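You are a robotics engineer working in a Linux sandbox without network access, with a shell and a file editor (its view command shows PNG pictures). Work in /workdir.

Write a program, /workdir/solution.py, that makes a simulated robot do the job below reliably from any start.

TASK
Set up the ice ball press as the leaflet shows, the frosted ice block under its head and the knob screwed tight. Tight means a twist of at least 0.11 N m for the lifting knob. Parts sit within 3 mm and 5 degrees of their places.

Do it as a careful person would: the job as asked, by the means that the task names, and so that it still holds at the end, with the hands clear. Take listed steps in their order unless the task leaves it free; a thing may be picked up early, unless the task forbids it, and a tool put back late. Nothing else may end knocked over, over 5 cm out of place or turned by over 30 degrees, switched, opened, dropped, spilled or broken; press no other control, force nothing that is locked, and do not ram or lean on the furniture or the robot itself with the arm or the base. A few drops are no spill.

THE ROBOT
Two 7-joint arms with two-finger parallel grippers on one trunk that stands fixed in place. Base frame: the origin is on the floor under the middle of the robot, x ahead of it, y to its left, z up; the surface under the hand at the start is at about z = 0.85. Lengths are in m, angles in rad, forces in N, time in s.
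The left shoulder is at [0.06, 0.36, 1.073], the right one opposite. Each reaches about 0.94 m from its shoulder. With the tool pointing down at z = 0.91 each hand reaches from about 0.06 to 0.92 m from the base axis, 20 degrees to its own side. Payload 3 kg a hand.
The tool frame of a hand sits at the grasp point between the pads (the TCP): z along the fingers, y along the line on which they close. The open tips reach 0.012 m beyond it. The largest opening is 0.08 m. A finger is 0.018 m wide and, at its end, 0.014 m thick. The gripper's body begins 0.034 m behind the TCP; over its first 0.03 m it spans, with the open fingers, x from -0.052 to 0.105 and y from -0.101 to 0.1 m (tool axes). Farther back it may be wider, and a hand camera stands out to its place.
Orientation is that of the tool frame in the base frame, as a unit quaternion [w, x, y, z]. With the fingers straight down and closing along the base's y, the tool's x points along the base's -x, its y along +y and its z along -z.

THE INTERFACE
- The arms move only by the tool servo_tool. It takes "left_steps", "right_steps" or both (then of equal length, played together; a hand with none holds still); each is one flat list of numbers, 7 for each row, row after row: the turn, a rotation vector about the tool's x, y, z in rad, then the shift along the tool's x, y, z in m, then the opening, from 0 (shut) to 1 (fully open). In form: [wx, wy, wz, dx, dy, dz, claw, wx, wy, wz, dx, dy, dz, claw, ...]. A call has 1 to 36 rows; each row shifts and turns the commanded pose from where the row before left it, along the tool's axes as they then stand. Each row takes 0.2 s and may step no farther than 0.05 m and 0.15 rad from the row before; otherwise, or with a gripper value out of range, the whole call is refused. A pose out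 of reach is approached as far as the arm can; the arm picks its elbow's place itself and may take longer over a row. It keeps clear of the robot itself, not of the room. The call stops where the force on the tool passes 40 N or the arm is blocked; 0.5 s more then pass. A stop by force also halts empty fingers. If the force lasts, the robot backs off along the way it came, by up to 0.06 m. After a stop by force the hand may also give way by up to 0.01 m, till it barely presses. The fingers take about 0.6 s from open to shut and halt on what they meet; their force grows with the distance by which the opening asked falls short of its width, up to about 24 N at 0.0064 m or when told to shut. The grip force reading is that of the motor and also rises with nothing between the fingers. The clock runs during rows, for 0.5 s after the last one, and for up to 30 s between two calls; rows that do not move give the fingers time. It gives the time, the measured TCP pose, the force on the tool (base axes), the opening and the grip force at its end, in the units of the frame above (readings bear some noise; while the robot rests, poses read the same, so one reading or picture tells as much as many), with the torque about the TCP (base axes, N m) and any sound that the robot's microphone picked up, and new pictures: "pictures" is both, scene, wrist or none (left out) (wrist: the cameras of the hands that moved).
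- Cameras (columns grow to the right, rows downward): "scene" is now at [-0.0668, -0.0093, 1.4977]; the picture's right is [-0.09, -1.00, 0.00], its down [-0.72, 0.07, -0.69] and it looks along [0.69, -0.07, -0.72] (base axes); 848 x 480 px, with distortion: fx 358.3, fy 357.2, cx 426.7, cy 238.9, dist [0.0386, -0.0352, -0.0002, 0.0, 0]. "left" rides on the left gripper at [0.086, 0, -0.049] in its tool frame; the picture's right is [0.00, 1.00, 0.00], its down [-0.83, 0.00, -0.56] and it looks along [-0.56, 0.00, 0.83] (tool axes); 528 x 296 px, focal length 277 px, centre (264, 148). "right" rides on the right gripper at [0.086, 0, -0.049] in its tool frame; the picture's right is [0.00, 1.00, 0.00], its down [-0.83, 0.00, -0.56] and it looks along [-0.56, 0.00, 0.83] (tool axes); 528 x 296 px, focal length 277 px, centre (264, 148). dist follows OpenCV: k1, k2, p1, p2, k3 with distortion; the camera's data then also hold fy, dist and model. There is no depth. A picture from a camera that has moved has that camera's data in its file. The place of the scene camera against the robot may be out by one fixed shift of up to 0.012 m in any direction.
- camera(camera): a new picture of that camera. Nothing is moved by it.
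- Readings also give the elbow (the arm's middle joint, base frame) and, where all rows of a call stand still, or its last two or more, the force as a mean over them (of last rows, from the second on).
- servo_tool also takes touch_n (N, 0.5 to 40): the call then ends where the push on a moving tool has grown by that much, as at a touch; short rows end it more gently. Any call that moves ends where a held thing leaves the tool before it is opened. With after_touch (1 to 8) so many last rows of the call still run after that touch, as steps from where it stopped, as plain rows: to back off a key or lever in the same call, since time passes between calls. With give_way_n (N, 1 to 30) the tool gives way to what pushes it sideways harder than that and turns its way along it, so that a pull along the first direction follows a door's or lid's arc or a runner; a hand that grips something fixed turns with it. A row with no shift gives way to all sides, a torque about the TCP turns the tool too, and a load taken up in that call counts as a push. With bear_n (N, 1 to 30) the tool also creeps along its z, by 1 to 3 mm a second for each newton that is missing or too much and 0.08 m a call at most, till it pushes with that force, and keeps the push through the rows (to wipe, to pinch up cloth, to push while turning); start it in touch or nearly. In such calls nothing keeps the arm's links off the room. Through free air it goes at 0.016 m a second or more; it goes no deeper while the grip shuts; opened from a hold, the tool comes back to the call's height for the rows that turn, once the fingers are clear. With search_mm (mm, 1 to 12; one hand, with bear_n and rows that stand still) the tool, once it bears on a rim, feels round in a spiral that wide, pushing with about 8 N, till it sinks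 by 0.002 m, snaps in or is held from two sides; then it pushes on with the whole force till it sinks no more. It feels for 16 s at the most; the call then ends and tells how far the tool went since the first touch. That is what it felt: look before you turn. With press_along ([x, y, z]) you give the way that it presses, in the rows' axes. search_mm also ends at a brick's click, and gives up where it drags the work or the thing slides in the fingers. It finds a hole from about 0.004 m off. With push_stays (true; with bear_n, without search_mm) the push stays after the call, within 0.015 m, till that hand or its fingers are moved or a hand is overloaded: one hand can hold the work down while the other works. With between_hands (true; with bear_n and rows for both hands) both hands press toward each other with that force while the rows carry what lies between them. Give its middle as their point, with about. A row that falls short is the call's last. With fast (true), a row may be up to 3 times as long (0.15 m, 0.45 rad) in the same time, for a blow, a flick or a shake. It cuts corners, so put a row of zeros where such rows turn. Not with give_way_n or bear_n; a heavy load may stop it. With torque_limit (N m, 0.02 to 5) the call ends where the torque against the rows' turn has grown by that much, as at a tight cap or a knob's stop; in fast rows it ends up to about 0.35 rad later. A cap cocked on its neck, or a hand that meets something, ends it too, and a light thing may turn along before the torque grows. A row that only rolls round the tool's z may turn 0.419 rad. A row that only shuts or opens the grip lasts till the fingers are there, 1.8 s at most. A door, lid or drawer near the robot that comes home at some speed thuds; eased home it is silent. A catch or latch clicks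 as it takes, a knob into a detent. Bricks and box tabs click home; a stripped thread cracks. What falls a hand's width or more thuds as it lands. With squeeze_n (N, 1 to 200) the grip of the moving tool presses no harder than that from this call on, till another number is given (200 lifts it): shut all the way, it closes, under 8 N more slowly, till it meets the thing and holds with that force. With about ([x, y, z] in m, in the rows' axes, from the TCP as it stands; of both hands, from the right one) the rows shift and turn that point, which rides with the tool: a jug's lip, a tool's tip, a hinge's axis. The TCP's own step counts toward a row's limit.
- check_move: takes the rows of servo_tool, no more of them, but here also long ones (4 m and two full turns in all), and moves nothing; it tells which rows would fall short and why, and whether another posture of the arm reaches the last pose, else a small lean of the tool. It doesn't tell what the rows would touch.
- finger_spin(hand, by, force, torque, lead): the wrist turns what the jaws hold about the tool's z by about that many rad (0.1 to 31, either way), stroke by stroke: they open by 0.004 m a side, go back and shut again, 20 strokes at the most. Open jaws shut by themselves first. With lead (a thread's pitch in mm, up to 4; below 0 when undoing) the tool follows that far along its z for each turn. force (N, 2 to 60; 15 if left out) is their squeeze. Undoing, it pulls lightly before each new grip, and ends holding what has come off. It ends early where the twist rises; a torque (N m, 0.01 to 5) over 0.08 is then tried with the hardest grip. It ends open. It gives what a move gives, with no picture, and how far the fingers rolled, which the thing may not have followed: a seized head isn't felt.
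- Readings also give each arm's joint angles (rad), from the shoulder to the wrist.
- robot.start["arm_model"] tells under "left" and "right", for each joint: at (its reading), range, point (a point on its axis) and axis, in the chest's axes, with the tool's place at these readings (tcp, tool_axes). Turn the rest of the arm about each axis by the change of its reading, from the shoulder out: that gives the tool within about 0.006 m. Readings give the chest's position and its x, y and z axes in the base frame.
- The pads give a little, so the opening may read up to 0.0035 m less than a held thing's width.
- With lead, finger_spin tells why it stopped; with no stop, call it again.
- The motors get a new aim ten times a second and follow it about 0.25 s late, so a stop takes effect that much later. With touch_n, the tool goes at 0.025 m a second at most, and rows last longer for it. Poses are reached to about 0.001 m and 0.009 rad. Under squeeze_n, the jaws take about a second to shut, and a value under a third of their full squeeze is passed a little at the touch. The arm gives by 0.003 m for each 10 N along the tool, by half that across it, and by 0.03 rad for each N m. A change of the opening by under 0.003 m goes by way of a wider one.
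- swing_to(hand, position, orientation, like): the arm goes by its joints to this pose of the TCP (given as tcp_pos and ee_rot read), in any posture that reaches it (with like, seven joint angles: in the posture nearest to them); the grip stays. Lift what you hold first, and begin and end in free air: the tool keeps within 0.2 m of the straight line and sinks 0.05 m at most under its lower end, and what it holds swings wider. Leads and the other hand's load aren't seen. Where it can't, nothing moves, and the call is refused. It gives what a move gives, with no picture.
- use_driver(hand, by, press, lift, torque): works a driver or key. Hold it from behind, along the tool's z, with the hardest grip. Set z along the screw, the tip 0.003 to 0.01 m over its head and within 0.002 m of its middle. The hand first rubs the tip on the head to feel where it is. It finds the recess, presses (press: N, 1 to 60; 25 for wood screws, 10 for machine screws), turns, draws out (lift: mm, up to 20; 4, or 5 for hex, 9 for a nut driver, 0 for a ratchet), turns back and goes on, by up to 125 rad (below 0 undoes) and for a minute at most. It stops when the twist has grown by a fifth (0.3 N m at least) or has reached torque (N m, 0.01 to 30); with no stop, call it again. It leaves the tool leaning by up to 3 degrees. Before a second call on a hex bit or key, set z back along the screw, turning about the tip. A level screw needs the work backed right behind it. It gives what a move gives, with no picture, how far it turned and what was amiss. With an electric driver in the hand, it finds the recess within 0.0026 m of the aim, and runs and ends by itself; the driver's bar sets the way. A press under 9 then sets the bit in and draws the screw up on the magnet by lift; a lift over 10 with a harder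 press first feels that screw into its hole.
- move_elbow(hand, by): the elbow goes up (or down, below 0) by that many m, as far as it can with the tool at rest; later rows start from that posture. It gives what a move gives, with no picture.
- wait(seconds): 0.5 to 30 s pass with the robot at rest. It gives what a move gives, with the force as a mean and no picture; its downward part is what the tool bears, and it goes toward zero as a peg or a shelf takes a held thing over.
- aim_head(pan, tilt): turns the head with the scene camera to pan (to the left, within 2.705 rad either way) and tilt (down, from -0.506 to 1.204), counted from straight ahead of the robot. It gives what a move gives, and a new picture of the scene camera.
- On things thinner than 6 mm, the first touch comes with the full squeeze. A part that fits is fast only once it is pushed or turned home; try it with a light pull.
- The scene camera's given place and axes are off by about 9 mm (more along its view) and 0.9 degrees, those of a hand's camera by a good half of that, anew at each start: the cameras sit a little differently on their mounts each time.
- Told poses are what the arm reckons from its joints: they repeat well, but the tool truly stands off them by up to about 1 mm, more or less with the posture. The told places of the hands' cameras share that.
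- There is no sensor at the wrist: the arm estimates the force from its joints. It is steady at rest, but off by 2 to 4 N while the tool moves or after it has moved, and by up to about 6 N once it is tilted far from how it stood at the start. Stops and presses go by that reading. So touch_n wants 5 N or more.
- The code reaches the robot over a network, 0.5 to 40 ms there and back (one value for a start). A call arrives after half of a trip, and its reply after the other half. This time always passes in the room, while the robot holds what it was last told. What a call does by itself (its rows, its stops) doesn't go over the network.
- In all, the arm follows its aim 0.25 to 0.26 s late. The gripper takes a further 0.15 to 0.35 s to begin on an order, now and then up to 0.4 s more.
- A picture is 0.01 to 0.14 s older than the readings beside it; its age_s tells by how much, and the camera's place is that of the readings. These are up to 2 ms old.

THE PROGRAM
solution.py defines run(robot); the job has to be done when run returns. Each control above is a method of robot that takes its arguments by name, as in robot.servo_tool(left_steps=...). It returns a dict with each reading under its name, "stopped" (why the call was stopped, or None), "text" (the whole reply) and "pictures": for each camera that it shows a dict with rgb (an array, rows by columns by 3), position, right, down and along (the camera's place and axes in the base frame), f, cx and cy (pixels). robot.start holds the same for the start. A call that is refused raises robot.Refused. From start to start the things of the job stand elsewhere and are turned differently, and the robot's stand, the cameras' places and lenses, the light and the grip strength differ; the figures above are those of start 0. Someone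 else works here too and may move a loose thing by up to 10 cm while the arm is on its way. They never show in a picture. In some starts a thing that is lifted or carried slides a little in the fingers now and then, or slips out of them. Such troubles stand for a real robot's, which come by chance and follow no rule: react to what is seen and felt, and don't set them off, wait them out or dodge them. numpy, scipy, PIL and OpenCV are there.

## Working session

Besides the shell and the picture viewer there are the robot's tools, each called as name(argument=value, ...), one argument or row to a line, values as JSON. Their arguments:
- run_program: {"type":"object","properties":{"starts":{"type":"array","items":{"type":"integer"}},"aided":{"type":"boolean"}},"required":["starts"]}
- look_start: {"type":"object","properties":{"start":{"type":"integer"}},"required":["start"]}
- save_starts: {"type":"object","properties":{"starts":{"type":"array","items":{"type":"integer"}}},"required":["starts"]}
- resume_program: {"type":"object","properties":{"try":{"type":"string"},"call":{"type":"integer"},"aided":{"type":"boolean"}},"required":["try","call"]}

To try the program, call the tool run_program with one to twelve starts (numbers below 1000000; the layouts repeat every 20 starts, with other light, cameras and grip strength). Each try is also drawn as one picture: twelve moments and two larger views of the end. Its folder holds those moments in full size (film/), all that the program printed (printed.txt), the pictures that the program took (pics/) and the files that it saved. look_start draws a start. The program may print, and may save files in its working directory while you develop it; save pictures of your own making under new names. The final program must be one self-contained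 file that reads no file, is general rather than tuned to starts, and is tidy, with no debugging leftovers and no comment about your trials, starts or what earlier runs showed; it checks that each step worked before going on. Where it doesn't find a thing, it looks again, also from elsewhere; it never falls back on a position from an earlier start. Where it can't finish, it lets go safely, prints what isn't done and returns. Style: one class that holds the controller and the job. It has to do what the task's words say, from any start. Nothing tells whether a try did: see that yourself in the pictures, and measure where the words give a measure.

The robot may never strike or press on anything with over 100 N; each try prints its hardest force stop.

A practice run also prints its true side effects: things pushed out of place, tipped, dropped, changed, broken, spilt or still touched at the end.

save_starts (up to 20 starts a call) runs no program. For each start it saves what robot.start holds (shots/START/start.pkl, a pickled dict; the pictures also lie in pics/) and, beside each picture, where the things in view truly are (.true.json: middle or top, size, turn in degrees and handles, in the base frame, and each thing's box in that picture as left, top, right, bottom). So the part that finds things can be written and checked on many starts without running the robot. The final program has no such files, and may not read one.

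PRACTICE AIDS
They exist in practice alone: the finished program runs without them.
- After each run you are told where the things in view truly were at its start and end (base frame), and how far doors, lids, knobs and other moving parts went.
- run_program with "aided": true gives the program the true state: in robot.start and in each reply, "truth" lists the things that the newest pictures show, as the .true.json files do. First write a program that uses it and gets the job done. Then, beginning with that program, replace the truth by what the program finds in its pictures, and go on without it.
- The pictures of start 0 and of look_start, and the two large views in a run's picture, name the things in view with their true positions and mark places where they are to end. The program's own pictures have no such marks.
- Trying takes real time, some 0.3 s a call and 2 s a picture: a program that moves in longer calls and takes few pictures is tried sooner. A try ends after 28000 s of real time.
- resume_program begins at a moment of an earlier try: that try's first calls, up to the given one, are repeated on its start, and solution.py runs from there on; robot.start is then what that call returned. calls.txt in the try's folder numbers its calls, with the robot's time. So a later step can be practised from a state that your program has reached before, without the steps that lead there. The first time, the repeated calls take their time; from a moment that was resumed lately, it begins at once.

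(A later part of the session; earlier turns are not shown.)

View /workdir/v/a.png

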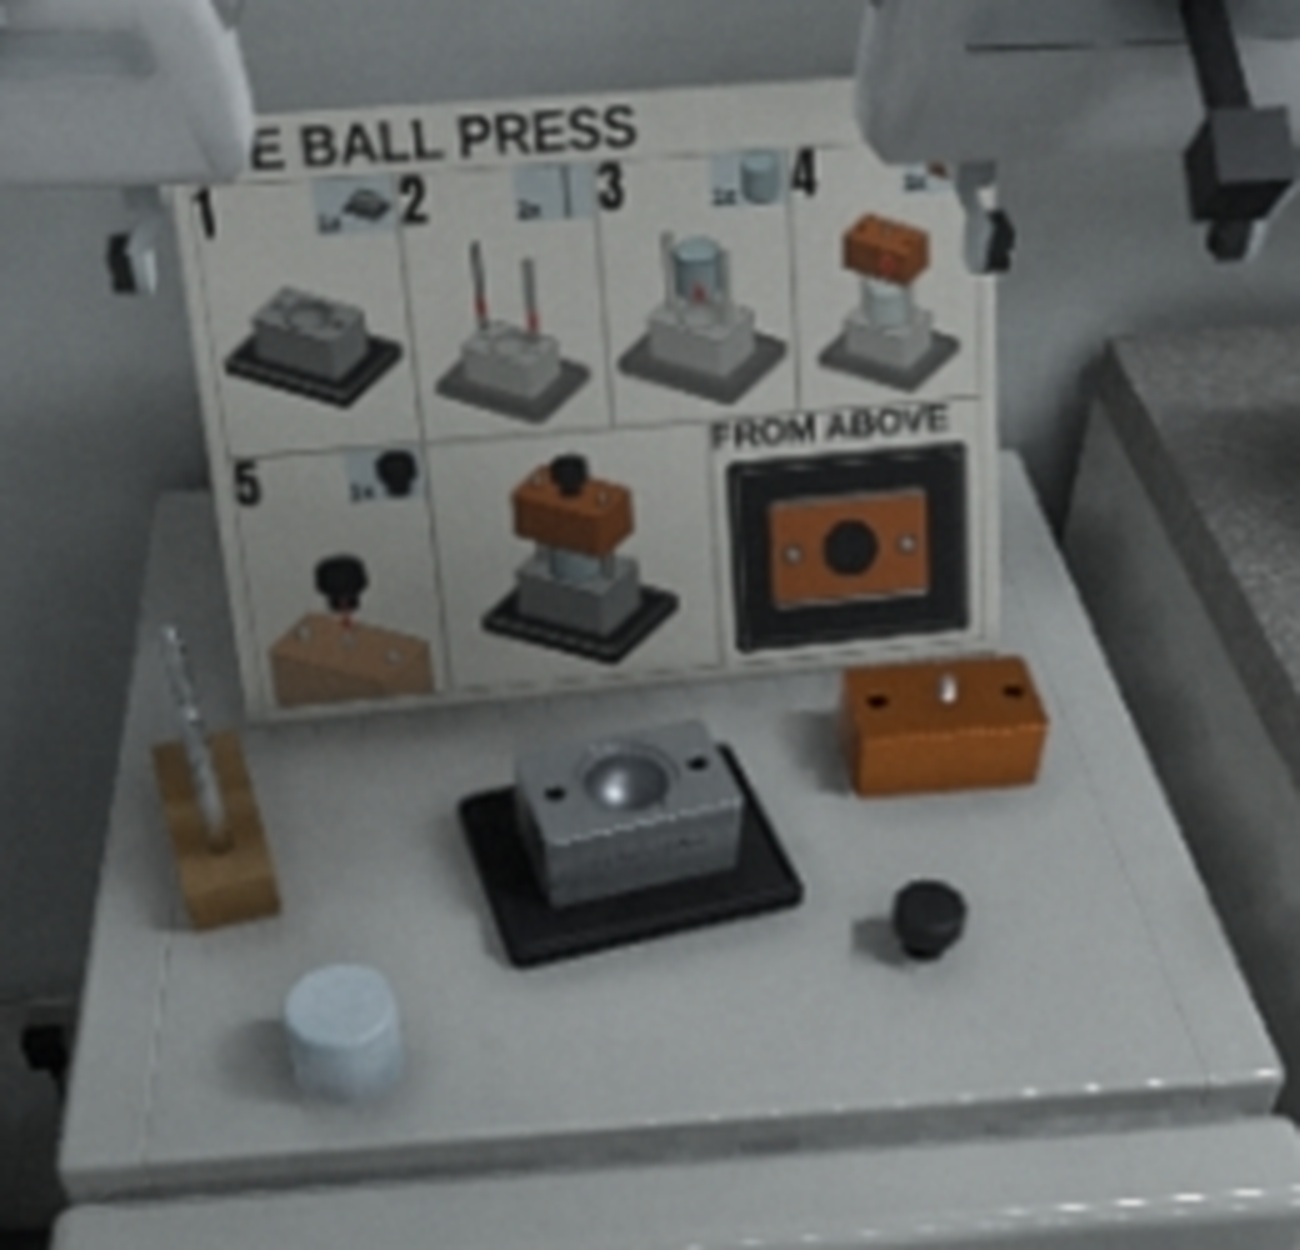

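View /workdir/v/b.png

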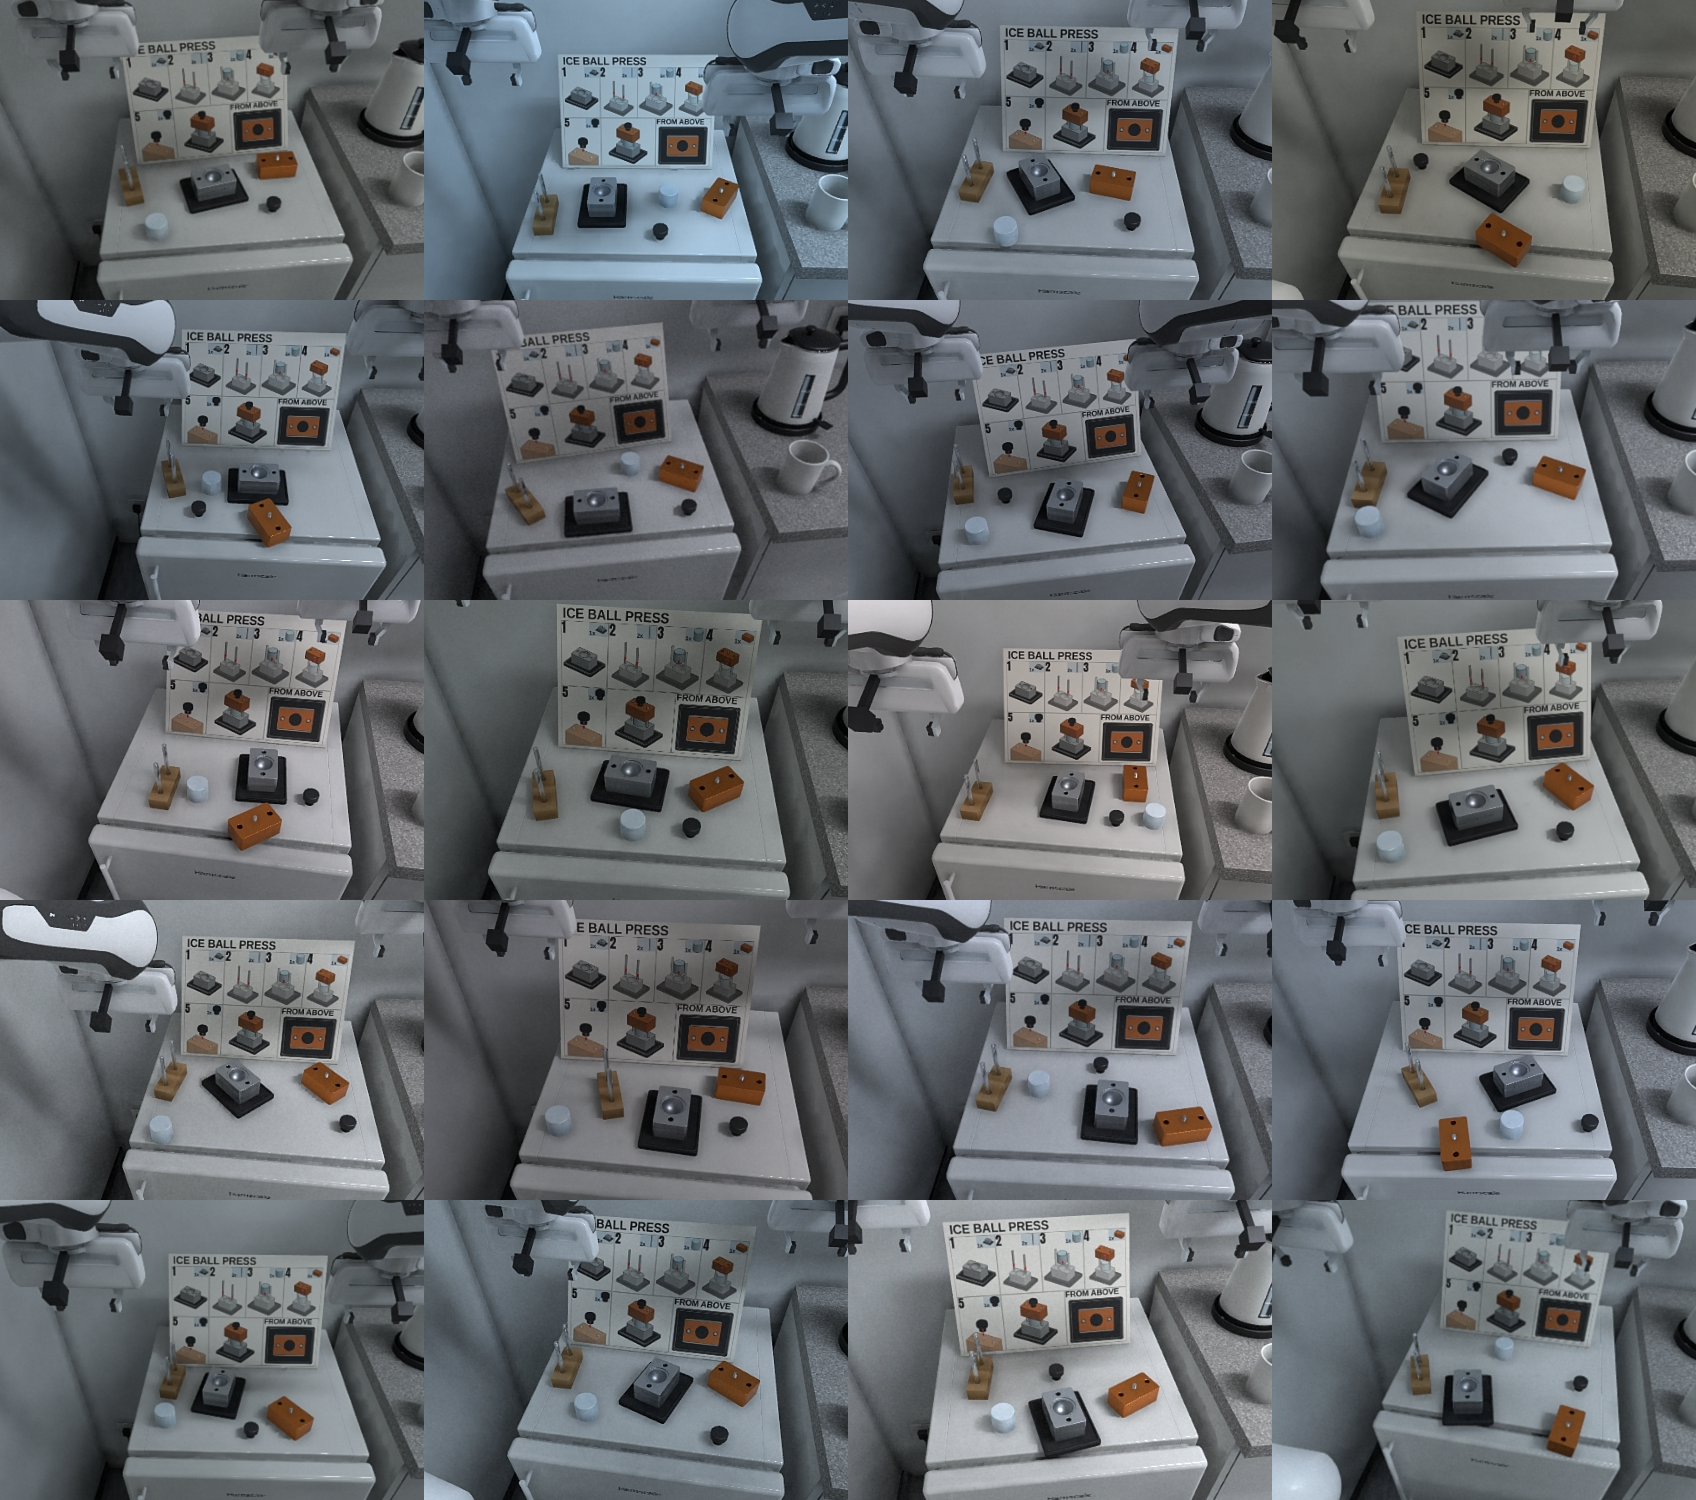

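```bash
cd /workdir; cat > solution.py <<'EOF'
import numpy as np, pickle
from scipy.spatial.transform import Rotation as Rot
def Rq(q): return Rot.from_quat([q[1],q[2],q[3],q[0]]).as_matrix()
DOWN=np.diag([-1.,1,-1])
def down(yaw,tilt=0): return Rot.from_euler('z',yaw).as_matrix()@DOWN@Rot.from_euler('y',tilt).as_matrix()
class C:
    def __init__(s,robot):
        s.r=robot; s.last=robot.start; s.log=[]; s.claw={'left':1.,'right':1.}
    def pose(s,h): return np.array(s.last[h+'_tcp_pos']),Rq(s.last[h+'_ee_rot'])
    def move(s,h,p,R,**kw):
        p0,R0=s.pose(h); w=Rot.from_matrix(R0.T@R).as_rotvec(); d=np.array(p)-p0
        n=int(max(1,np.ceil(np.linalg.norm(d)/0.04),np.ceil(np.linalg.norm(w)/0.14)))
        rows=[]
        for i in range(n):
            Ri=R0@Rot.from_rotvec(w*i/n).as_matrix()
            rows+=list(w/n)+list(Ri.T@d/n)+[s.claw[h]]
        s.last=s.r.servo_tool(**{h+'_steps':[float(x) for x in rows]},**kw)
        p1,R1=s.pose(h)
        print(h,'err',np.round((p1-p)*1000,1),np.round(Rot.from_matrix(R1@R.T).as_rotvec(),4),s.last['stopped'],s.last[h+'_ft_force'],s.last[h+'_joint angles'],s.last['time'])
    def snap(s,h,tag):
        s.r.wait(seconds=0.5)
        s.last=s.r.camera(camera=h)
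        s.log.append(dict(tag=tag,hand=h,pose=s.pose(h),pic=s.last['pictures'][h],truth=s.last.get('truth')))
    def view(s,h,target,dist,yaw,tilt,tag):
        R=down(yaw,tilt); al=R@np.array([-0.5624,0,0.8269])
        cam=np.array(target)-dist*al
        s.move(h,cam-R@np.array([0.086,0,-0.049]),R)
        s.snap(h,tag)
def run(robot):
    c=C(robot)
    print(robot.start['truth'] if not isinstance(robot.start['truth'],list) else len(robot.start['truth']))
    c.move('right',[0.45,-0.35,1.2],down(0))
    b=[0.567,-0.059,0.906]
    c.view('left',b,0.25,0,0,'base')
    print(c.last['text'])
    c.view('left',b,0.16,0,0,'base')
    c.view('left',b,0.16,-0.7,0,'base')
    c.view('left',b,0.16,0.7,0,'base')
    c.view('left',b,0.14,0.2,0.5,'base')
    c.view('left',b,0.2,0.2,0.5,'base')
    c.view('left',b,0.2,-1.4,0.0,'base')
    c.move('left',[0.55,0.05,1.1],down(0))
    c.view('left',[0.592,0.145,0.93],0.22,0,0,'rods')
    c.view('left',[0.592,0.145,0.93],0.2,1.0,0,'rods')
    c.view('left',[0.592,0.145,0.93],0.2,-1.0,0,'rods')
    c.view('left',[0.447,0.078,0.89],0.2,0,0,'ice')
    c.view('left',[0.447,0.078,0.89],0.14,0,0,'ice')
    c.move('left',[0.45,0.25,1.2],down(0))
    c.view('right',[0.629,-0.23,0.89],0.2,0,0,'head')
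    c.view('right',[0.629,-0.23,0.89],0.14,0,0,'head')
    c.view('right',[0.629,-0.23,0.89],0.16,0.6,0.3,'head')
    c.view('right',[0.495,-0.196,0.88],0.18,0,0,'knob')
    c.view('right',[0.495,-0.196,0.88],0.12,0,0,'knob')
    c.view('right',[0.495,-0.196,0.87],0.16,0,-0.35,'knob')
    c.move('right',[0.5,-0.15,1.1],down(0))
    c.view('right',[0.79,-0.07,0.98],0.3,0,-0.3,'leaf')
    pickle.dump(c.log,open('log.pkl','wb'))
EOF
```

```text
(no output)
```

run_program(
  starts=[0],
  aided=true,
)

```text
start 0: the program crashed; ended at 4 s after 4 calls; force stops 0; side effects: none; picture: runs/003_start0/film.png
truly, at the start (base frame, m): ice press base middle [0.567, -0.059, 0.878], turned -78.0 degrees; guide rod middle [0.563, 0.139, 0.913], turned -77.0 degrees; guide rod middle [0.621, 0.152, 0.913], turned -77.0 degrees; frosted ice block middle [0.447, 0.078, 0.872], turned -124.0 degrees; press head middle [0.629, -0.23, 0.876], turned -89.0 degrees; lifting knob middle [0.495, -0.196, 0.865], turned 86.0 degrees; rod holder middle [0.592, 0.145, 0.865], turned -77.0 degrees; mug middle [0.448, -0.5, 0.957], turned -120.0 degrees; kettle lid middle [0.709, -0.565, 1.125], turned to -0.0 degrees (shut 0.0, open 82.0); leaflet middle [0.792, -0.068, 0.983], turned -86.0 degrees; kettle middle [0.708, -0.593, 1.024], turned -90.0 degrees; kettle base middle [0.708, -0.562, 0.921], turned -90.0 degrees; kettle switch middle [0.611, -0.617, 0.948], turned to 0.0 degrees (shut 0.0, open 14.0)
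truly, at the end (base frame, m): ice press base middle [0.567, -0.059, 0.878], turned -78.0 degrees; guide rod middle [0.563, 0.139, 0.913], turned -77.0 degrees; guide rod middle [0.621, 0.152, 0.913], turned -77.0 degrees; frosted ice block middle [0.447, 0.078, 0.872], turned -124.0 degrees; press head middle [0.629, -0.23, 0.876], turned -89.0 degrees; lifting knob middle [0.495, -0.196, 0.865], turned 86.0 degrees; mug middle [0.448, -0.5, 0.957], turned -120.0 degrees; rod holder middle [0.592, 0.145, 0.865], turned -77.0 degrees; leaflet middle [0.792, -0.068, 0.983], turned -86.0 degrees; kettle switch middle [0.611, -0.617, 0.948], turned to 0.0 degrees (shut 0.0, open 14.0); kettle middle [0.708, -0.593, 1.024], turned -90.0 degrees; kettle base middle [0.708, -0.562, 0.921], turned -90.0 degrees
truly, parts that move: kettle lid turns from 0 (shut) to 82 (open) degrees: -0 at the start, -0 to -0 on the way, -0 at the end; kettle switch turns from 0 (shut) to 14 (open) degrees: 0 at the start, 0 to 0 on the way, 0 at the end
13
right err [-0.4 -0.7 -0.2] [ 0.004 -0.004  0.002] None [-1.3, 0.2, -2.3] [0.066, -0.539, -0.035, 2.271, -0.016, 1.407, 0.038] 1.4
left err [-0.5 -0.5  0.1] [0.002 0.    0.002] None [2.5, 0.0, 1.4] [0.482, 0.222, 0.29, 1.808, -0.072, 1.122, 0.798] 3.3
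Traceback (most recent call last):
  File "solution.py", line 34, in run
    c.view('left',b,0.25,0,0,'base')
    ~~~~~~^^^^^^^^^^^^^^^^^^^^^^^^^^
  File "solution.py", line 28, in view
    s.snap(h,tag)
    ~~~~~~^^^^^^^
  File "solution.py", line 23, in snap
    s.log.append(dict(tag=tag,hand=h,pose=s.pose(h),pic=s.last['pictures'][h],truth=s.last.get('truth')))
                                          ~~~~~~^^^
  File "solution.py", line 9, in pose
    def pose(s,h): return np.array(s.last[h+'_tcp_pos']),Rq(s.last[h+'_ee_rot'])
                                   ~~~~~~^^^^^^^^^^^^^^
KeyError: 'left_tcp_pos'
```

```bash
cd /workdir; python3 - <<'EOF'
s=open('solution.py').read()
s=s.replace("""        s.r.wait(seconds=0.5)
        s.last=s.r.camera(camera=h)
        s.log.append(dict(tag=tag,hand=h,pose=s.pose(h),pic=s.last['pictures'][h],truth=s.last.get('truth')))""",
"""        p0,R0=s.pose(h)
        s.last=s.r.wait(seconds=0.5)
        p1,R1=s.pose(h)
        print('   settle',np.round((p1-p0)*1000,1),np.round(Rot.from_matrix(R1@R0.T).as_rotvec(),4),s.last[h+'_ft_force'])
        r=s.r.camera(camera=h)
        if not s.log: print(r.keys(),r['text'])
        s.log.append(dict(tag=tag,hand=h,pose=s.pose(h),pic=r['pictures'][h],truth=r.get('truth')))""")
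s=s.replace("    print(c.last['text'])\n","")
open('solution.py','w').write(s)
EOF
ls runs/003_start0; cat runs/003_start0/calls.txt | cut -c1-200
```

```text
calls.txt
film
film.png
pics
printed.txt
solution.py
1 1.4 s servo_tool
2 3.3 s servo_tool
3 4.3 s wait
4 4.3 s camera
```

run_program(
  starts=[0],
  aided=true,
)

```text
start 0: the program ran to its end; ended at 62 s after 61 calls; force stops 0; side effects: none; picture: runs/004_start0/film.png
truly, at the start (base frame, m): ice press base middle [0.567, -0.059, 0.878], turned -78.0 degrees; guide rod middle [0.563, 0.139, 0.913], turned -77.0 degrees; guide rod middle [0.621, 0.152, 0.913], turned -77.0 degrees; frosted ice block middle [0.447, 0.078, 0.872], turned -124.0 degrees; press head middle [0.629, -0.23, 0.876], turned -89.0 degrees; lifting knob middle [0.495, -0.196, 0.865], turned 86.0 degrees; rod holder middle [0.592, 0.145, 0.865], turned -77.0 degrees; mug middle [0.448, -0.5, 0.957], turned -120.0 degrees; kettle lid middle [0.709, -0.565, 1.125], turned to -0.0 degrees (shut 0.0, open 82.0); leaflet middle [0.792, -0.068, 0.983], turned -86.0 degrees; kettle middle [0.708, -0.593, 1.024], turned -90.0 degrees; kettle base middle [0.708, -0.562, 0.921], turned -90.0 degrees; kettle switch middle [0.611, -0.617, 0.948], turned to 0.0 degrees (shut 0.0, open 14.0)
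truly, at the end (base frame, m): ice press base middle [0.567, -0.059, 0.878], turned -78.0 degrees; guide rod middle [0.563, 0.139, 0.913], turned -77.0 degrees; guide rod middle [0.621, 0.152, 0.913], turned -77.0 degrees; frosted ice block middle [0.447, 0.078, 0.872], turned -124.0 degrees; press head middle [0.629, -0.23, 0.876], turned -89.0 degrees; lifting knob middle [0.495, -0.196, 0.865], turned 86.0 degrees; leaflet middle [0.792, -0.068, 0.983], turned -86.0 degrees; rod holder middle [0.592, 0.145, 0.865], turned -77.0 degrees
truly, parts that move: kettle lid turns from 0 (shut) to 82 (open) degrees: -0 at the start, -0 to -0 on the way, -0 at the end; kettle switch turns from 0 (shut) to 14 (open) degrees: 0 at the start, 0 to 0 on the way, 0 at the end
 [2.9, 0.6, -0.1] [0.143, -0.019, 0.265, 2.115, 0.003, 1.042, 0.405] 25.4
   settle [-0.3 -0.5  0.3] [ 0.004 -0.     0.   ] [2.7, 0.9, -0.4]
left err [-0.3 -0.1 -0.5] [0.0016 0.0054 0.006 ] None [1.5, 0.6, 1.3] [0.178, 0.094, 0.258, 2.021, -0.026, 1.035, 1.452] 28.6
   settle [-0.1  0.2  0.1] [-0.0018 -0.001  -0.0072] [1.8, 0.6, 2.0]
left err [ 0.4 -0.3 -0.3] [-0.0035  0.0019  0.0029] None [2.0, 0.6, 0.6] [0.084, 0.042, 0.274, 2.086, -0.009, 1.016, -0.634] 33.2
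   settle [ 0.  -0.2  0. ] [0.     0.     0.0054] [1.8, 0.7, 0.5]
left err [-0.9  1.5 -0.9] [ 0.008 -0.006 -0.004] None [2.7, 2.6, 1.0] [0.197, -0.209, 0.464, 2.463, 0.11, 0.869, 0.578] 36.4
   settle [0.4 0.1 0.3] [ 0.     0.002 -0.002] [2.7, 3.0, 1.3]
left err [-0.2 -0.7 -0.3] [-0.006  0.004  0.   ] None [2.7, -0.4, 0.6] [0.161, -0.021, 0.459, 2.417, 0.026, 0.744, 0.602] 38.4
   settle [0.2 0.1 0. ] [ 0.    -0.002  0.   ] [2.2, -0.9, 0.2]
left err [-1.1 -0.1  0.1] [ 0.    -0.004  0.004] None [1.1, 0.3, -0.6] [0.019, -0.506, 0.204, 2.232, 0.099, 1.403, 0.185] 41.5
right err [-0.6 -0.7  1.4] [0. 0. 0.] None [-0.7, -0.6, -1.7] [0.143, 0.098, 0.093, 2.119, -0.01, 0.925, 0.241] 44.2
   settle [0.  0.1 0.1] [0. 0. 0.] [-0.7, -0.8, -1.7]
right err [ 0.5 -0.3 -0.2] [0.    0.    0.002] None [-0.2, -1.1, -0.5] [0.14, 0.262, 0.086, 2.037, -0.03, 0.845, 0.241] 46.3
   settle [-0.2 -0.1  0. ] [ 0.     0.    -0.002] [-0.3, -0.9, -0.7]
right err [-0.2  1.  -0.9] [ 0.0039  0.0016 -0.0012] None [-0.3, 0.3, 0.0] [0.143, 0.435, 0.143, 1.696, -0.155, 1.306, -0.255] 49.8
   settle [ 0.1 -0.1  0.2] [0. 0. 0.] [0.0, 0.8, 0.1]
right err [ 0.9  0.2 -1.2] [-0.006 -0.008 -0.002] None [-0.6, -1.1, -2.1] [0.188, -0.161, 0.187, 2.513, 0.031, 0.78, 0.351] 52.3
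   settle [-0.2 -0.1  0.2] [-0.     0.004  0.006] [-0.7, -0.8, -1.7]
right err [-0.  -0.4 -0.5] [ 0.004  0.006 -0.006] None [-0.6, -0.1, 0.4] [0.169, 0.03, 0.175, 2.44, 0.002, 0.679, 0.349] 54.3
   settle [-0.1  0.1  0.2] [0. 0. 0.] [-0.5, 0.2, 0.5]
right err [-0.5 -0.4  0.8] [-0.001  -0.0079  0.0059] None [-1.7, -0.7, -0.1] [0.115, -0.223, 0.269, 2.798, -0.314, 0.236, 0.675] 56.5
   settle [ 0.2  0.4 -0.2] [-0.      0.0039  0.    ] [-1.3, -0.2, 0.4]
right err [-0.4  0.  -0.7] [ 0.004  0.    -0.006] None [-1.0, -1.0, -0.7] [0.283, -0.204, 0.154, 2.224, 0.037, 1.119, 0.421] 59.2
right err [0.3 0.8 0.2] [-0.0049  0.0049  0.0053] None [0.7, -1.0, -1.1] [0.304, 0.166, 0.197, 1.744, -0.209, 0.986, 0.583] 60.7
   settle [-0.5  0.1 -0.3] [ 0.    -0.004  0.   ] [1.1, -1.4, -1.4]
```

```bash
cd /workdir; head -14 runs/004_start0/printed.txt | cut -c1-250; python3 -c "
import pickle,numpy as np
from PIL import Image
L=pickle.load(open('runs/004_start0/log.pkl','rb'))
W=Image.new('RGB',(3*528,7*296))
for i,l in enumerate(L):
    W.paste(Image.fromarray(l['pic']['rgb']),((i%3)*528,(i//3)*296))
W.crop((0,0,1584,296*4)).save('v/a.png'); W.crop((0,296*4,1584,296*7)).save('v/b.png')
print(L[1]['truth'][0])
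"
```

```text
13
right err [-0.6 -0.5 -0.3] [ 0.004 -0.004  0.002] None [-1.1, 0.1, -2.4] [0.068, -0.541, -0.035, 2.272, -0.016, 1.407, 0.038] 1.3
left err [-0.7 -0.2 -0.3] [0.002 0.    0.002] None [2.5, -0.2, 1.4] [0.482, 0.222, 0.29, 1.81, -0.072, 1.122, 0.798] 3.3
   settle [-0.1  0.4  0.6] [-0.002  0.    -0.002] [2.9, -1.0, 1.0]
dict_keys(['stopped', 'text', 'taken', 'truth', 'pictures']) taken
left err [ 0.8 -0.2  1. ] [0.    0.002 0.   ] None [1.6, -0.2, 0.3] [0.469, 0.41, 0.257, 1.733, -0.119, 1.014, 0.766] 5.4
   settle [ 0.   0.  -0.7] [ 0.    -0.002  0.   ] [2.5, 0.1, -0.1]
left err [ 0.  -0.2 -0.2] [ 0.      0.     -0.0023] None [1.6, -0.4, 1.0] [0.38, 0.419, 0.354, 1.74, -0.168, 1.014, 0.091] 8.0
   settle [-0.1 -0.1 -0.1] [0.     0.     0.0019] [1.7, -0.6, 1.1]
left err [-0.2  0.1 -0.4] [-0.0019 -0.0007  0.0004] None [3.5, 0.7, 0.0] [0.564, 0.408, 0.15, 1.73, -0.068, 1.009, 1.438] 11.8
   settle [-0.1 -0.1 -0.1] [0. 0. 0.] [3.9, 1.4, 0.0]
left err [ 0.4  0.9 -0. ] [ 0.0029  0.     -0.0022] None [2.2, -1.7, 1.3] [0.365, 0.808, 0.288, 1.154, 0.143, 1.559, 0.777] 14.7
   settle [-0.2 -0.1  0.2] [0.0005 0.     0.0019] [2.9, -1.0, 0.5]
left err [-0.3 -0.3 -0.5] [ 0.0051 -0.0017 -0.0027] None [3.0, -1.1, -0.2] [0.368, 0.752, 0.298, 1.1, 0.154, 1.662, 0.812] 16.7
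{'name': 'ice press base', 'centre': [0.567, -0.059, 0.878], 'size': [0.152, 0.118, 0.056], 'yaw': -78.0, 'tilt': 0, 'foot_top_z': [0.85, 0.906]}
```

View /workdir/v/a.png

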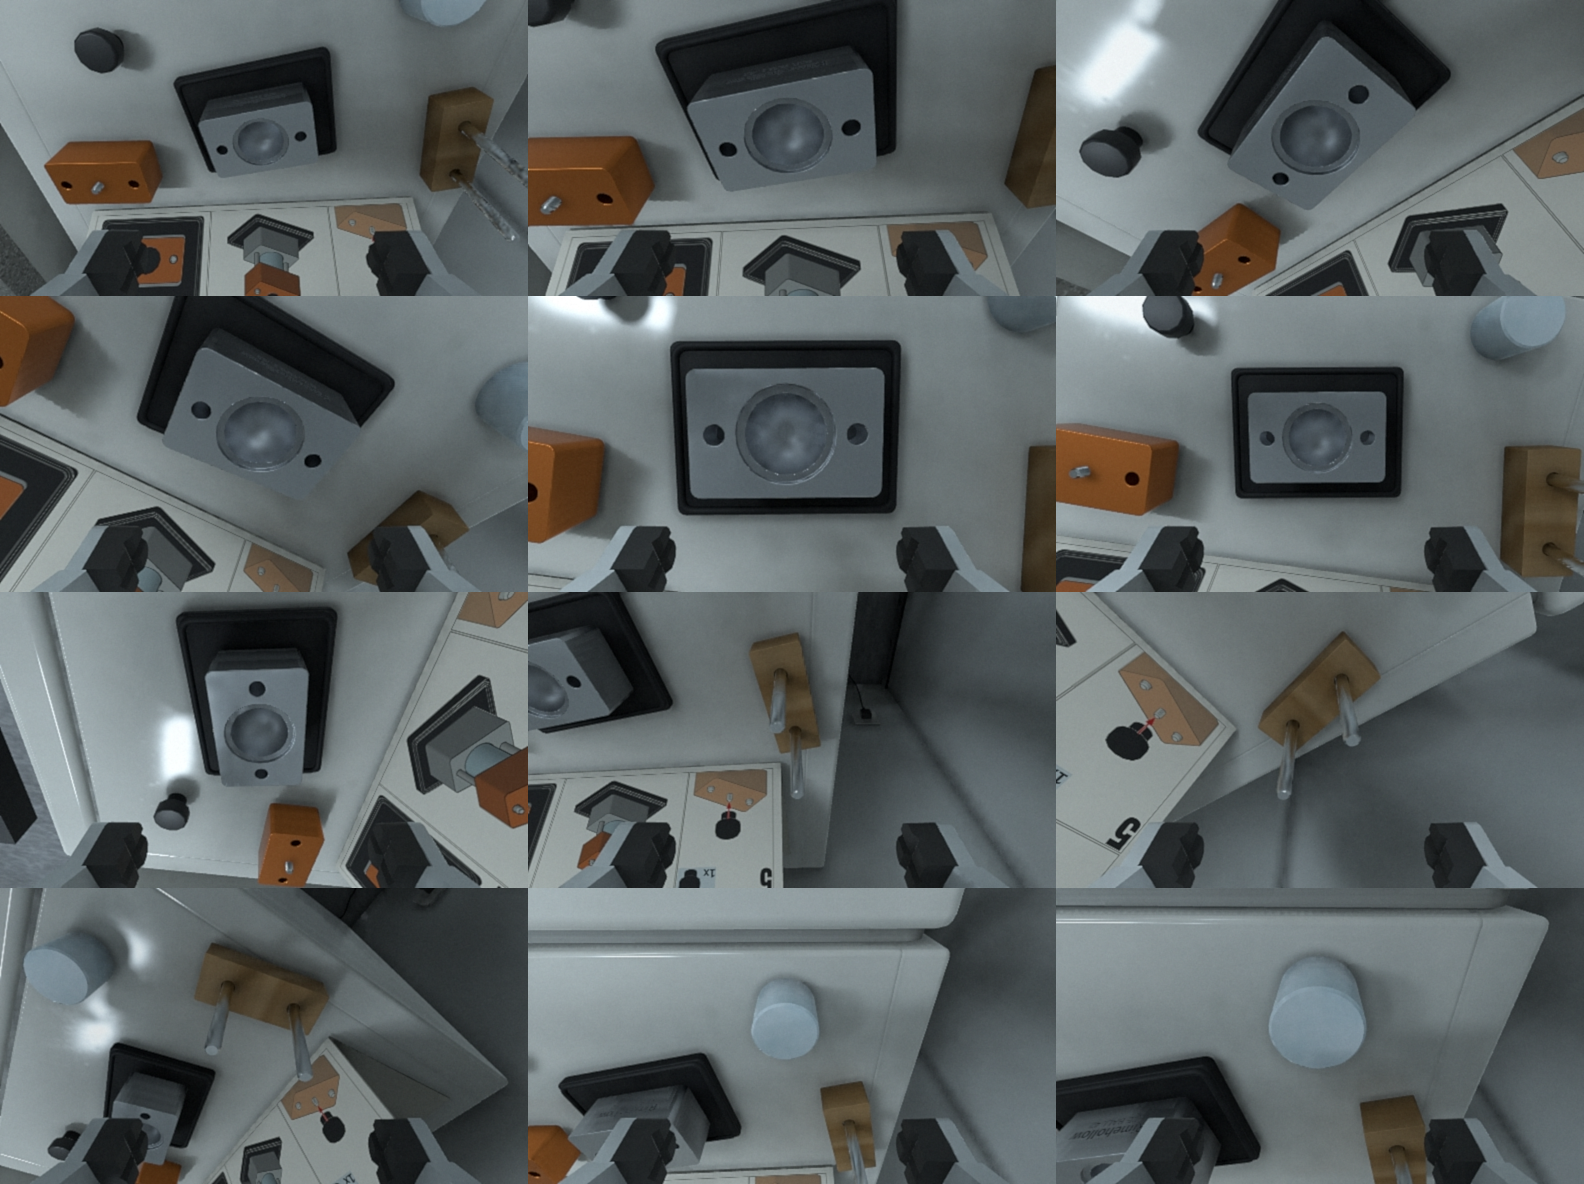

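View /workdir/v/b.png

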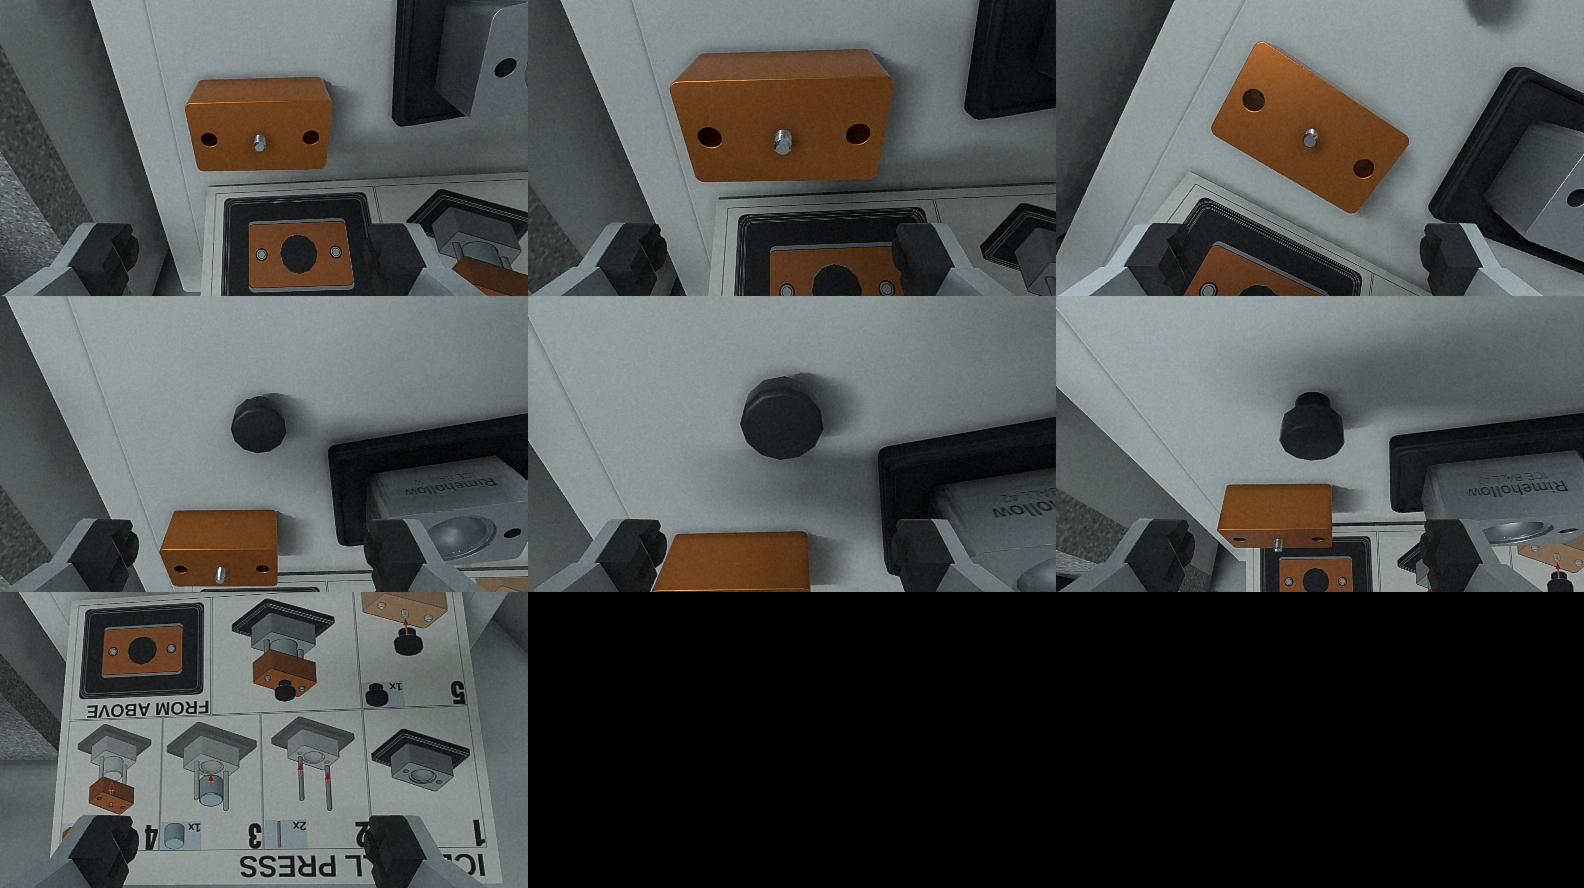

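```bash
cd /workdir; python3 -c "
import pickle,numpy as np
from PIL import Image
L=pickle.load(open('runs/004_start0/log.pkl','rb'))
def z(i,box,k=4,g=0.7):
    a=(255*(L[i]['pic']['rgb']/255.)**g).astype('uint8')
    im=Image.fromarray(a).crop(box); return im.resize((im.width*k,im.height*k),Image.BICUBIC)
W=Image.new('RGB',(1700,1300))
W.paste(z(4,(135,35,385,225),4),(0,0))
W.paste(z(13,(135,40,375,190),3),(1000,0))
W.paste(z(17,(210,85,300,175),4),(1000,450))
W.paste(z(13,(235,120,275,165),8),(1370,450))
W.paste(z(8,(190,30,340,215),3),(0,760))
W.paste(z(14,(0,215,160,296),4),(450,820))
W.paste(z(11,(200,55,320,190),3),(1100,820))
W.save('v/a.png')
for s in range(20):
    d=pickle.load(open(f'shots/{s}/start.pkl','rb'))
    from scipy.spatial.transform import Rotation as Rot
    o=[]
    for h in ['left','right']:
        p=d['pictures'][h]; q=d[h+'_ee_rot']; R=Rot.from_quat(q[1:]+q[:1]).as_matrix()
        o+=[np.round(R.T@(p['position']-d[h+'_tcp_pos']),4),np.round(R.T@p['along'],3),p['f'],p['cx'],p.get('dist')]
    if s<6:print(*o)
"
```

```text
[ 0.0852  0.0001 -0.0491] [-0.562 -0.001  0.827] 277.3 264.0 None [ 0.0866 -0.0007 -0.049 ] [-0.562  0.     0.827] 277.3 264.0 None
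[ 0.0853  0.0002 -0.0489] [-0.561  0.001  0.828] 277.3 264.0 None [ 0.0858 -0.0007 -0.0491] [-0.562 -0.     0.827] 277.3 264.0 None
[ 0.0866 -0.0003 -0.0489] [-0.562  0.001  0.827] 277.3 264.0 None [ 0.086   0.0005 -0.0491] [-0.563 -0.     0.826] 277.3 264.0 None
[ 0.0861  0.0008 -0.0491] [-0.563 -0.002  0.827] 277.3 264.0 None [ 0.0855 -0.0002 -0.0492] [-0.563 -0.001  0.826] 277.3 264.0 None
[ 0.0859  0.0009 -0.0486] [-0.564 -0.001  0.826] 277.3 264.0 None [ 0.0853 -0.0001 -0.0492] [-0.564 -0.001  0.826] 277.3 264.0 None
[ 0.0866  0.0009 -0.0488] [-0.563 -0.     0.827] 277.3 264.0 None [ 0.0853  0.0002 -0.0492] [-0.563 -0.     0.827] 277.3 264.0 None
```

View /workdir/v/a.png

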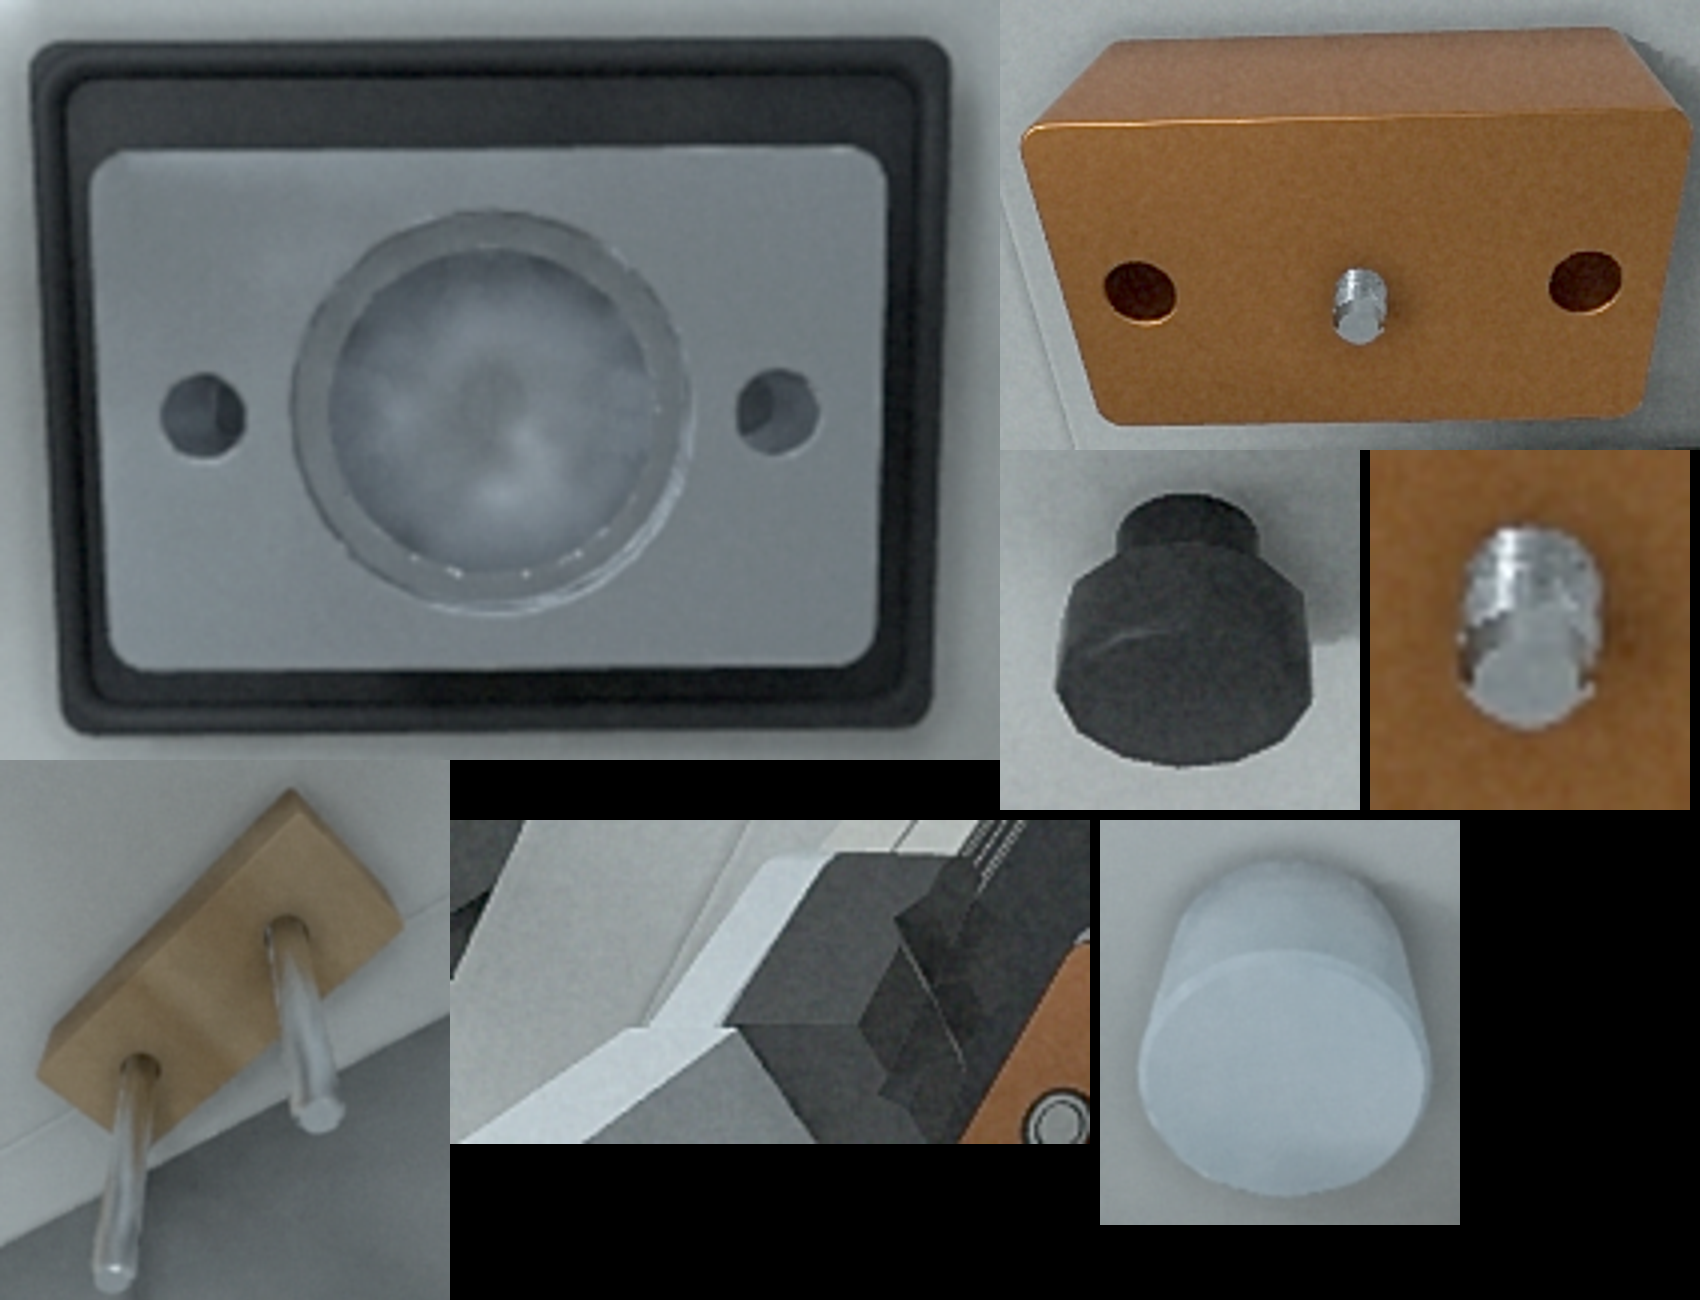

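```bash
cd /workdir; cat > lib0.py <<'EOF'
import numpy as np, pickle
from scipy.spatial.transform import Rotation as Rot
np.set_printoptions(suppress=True,linewidth=200)
def Rq(q): return Rot.from_quat([q[1],q[2],q[3],q[0]]).as_matrix()
DOWN=np.diag([-1.,1,-1])
def down(yaw,tilt=0): return Rot.from_euler('z',yaw).as_matrix()@DOWN@Rot.from_euler('y',tilt).as_matrix()
class C:
    def __init__(s,robot):
        s.r=robot; s.last=robot.start; s.log=[]; s.claw={h:(1. if robot.start[h+'_grip_width']>0.078 else 0.) for h in ('left','right')}
    def pose(s,h): return np.array(s.last[h+'_tcp_pos']),Rq(s.last[h+'_ee_rot'])
    def rep(s,h,tag=''):
        l=s.last
        print(tag,h,l[h+'_tcp_pos'],'F',l[h+'_ft_force'],'M',l[h+'_moment'],'w',l[h+'_grip_width'],l[h+'_finger_force'],l['stopped'],l['time'],[x for x in l['text'].split('\n') if not x.startswith(('left_','right_','chest','head','time'))])
    def rows(s,h,rows,**kw):
        s.last=s.r.servo_tool(**{h+'_steps':[float(x) for r in rows for x in r]},**kw)
    def move(s,h,p,R,step=0.04,quiet=True,**kw):
        p0,R0=s.pose(h); w=Rot.from_matrix(R0.T@R).as_rotvec(); d=np.array(p)-p0
        n=int(max(1,np.ceil(np.linalg.norm(d)/step),np.ceil(np.linalg.norm(w)/0.14)))
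        rows=[]
        for i in range(n):
            Ri=R0@Rot.from_rotvec(w*i/n).as_matrix()
            rows.append(list(w/n)+list(Ri.T@d/n)+[s.claw[h]])
        s.rows(h,rows,**kw)
        p1,R1=s.pose(h)
        if not quiet or s.last['stopped']: print(h,'err',np.round((p1-p)*1000,1),np.round(Rot.from_matrix(R1@R.T).as_rotvec(),4),s.last['stopped'],s.last[h+'_ft_force'],s.last['time'])
    def grip(s,h,v,**kw):
        s.claw[h]=v; s.rows(h,[[0]*6+[v]]*2,**kw); s.rep(h,'grip')
    def snap(s,h,tag):
        s.last=s.r.wait(seconds=0.5)
        r=s.r.camera(camera=h)
        s.log.append(dict(tag=tag,hand=h,pose=s.pose(h) if h!='scene' else None,read={k:v for k,v in s.last.items() if k not in('pictures','truth')},pic=r['pictures'][h],truth=r.get('truth')))
        pickle.dump(s.log,open('log.pkl','wb'))
    def view(s,h,target,dist,yaw,tilt,tag):
        R=down(yaw,tilt); al=R@np.array([-0.5624,0,0.8269])
        cam=np.array(target)-dist*al
        s.move(h,cam-R@np.array([0.086,0,-0.049]),R)
        s.snap(h,tag)
    def truth(s,name):
        return [t for t in s.r.camera(camera='scene')['truth'] if t['name']==name]
EOF
cp lib0.py solution.py; cat >> solution.py <<'EOF'
def run(robot):
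    c=C(robot); h='left'
    c.move('right',[0.45,-0.35,1.2],down(0))
    P=np.array([0.56,0.1,1.05]); R=down(0.2)
    for i in range(5): c.move(h,P,R,quiet=False)
    print('zero rows')
    for i in range(3):
        c.rows(h,[[0]*6+[1]]); print(np.round((c.pose(h)[0]-P)*1000,1),c.last['left_ee_rot'])
    print('0.3mm steps x')
    for i in range(8):
        c.rows(h,[[0,0,0,0.0003,0,0,1]]); print(np.round((c.pose(h)[0]-P)*1000,1),c.last['left_ee_rot'],c.last['left_ft_force'])
    print('back')
    for i in range(8):
        c.rows(h,[[0,0,0,-0.0003,0,0,1]]); print(np.round((c.pose(h)[0]-P)*1000,1),c.last['left_ee_rot'],c.last['left_ft_force'])
    print('rot 0.002')
    for i in range(6):
        c.rows(h,[[0,0.002,0,0,0,0,1]]); print(np.round((c.pose(h)[0]-P)*1000,1),c.last['left_ee_rot'],c.last['left_ft_force'])
    print('wait')
    for i in range(3):
        c.last=robot.wait(seconds=1); print(np.round((c.pose(h)[0]-P)*1000,1),c.last['left_ee_rot'],c.last['left_ft_force'])
    print('there and back')
    for i in range(6):
        c.rows(h,[[0,0,0,0,0,-0.03,1]]*2); c.rows(h,[[0,0,0,0,0,0.03,1]]*2); print(np.round((c.pose(h)[0]-P)*1000,1),c.last['left_ee_rot'],c.last['left_ft_force'])
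EOF
```

```text
(no output)
```

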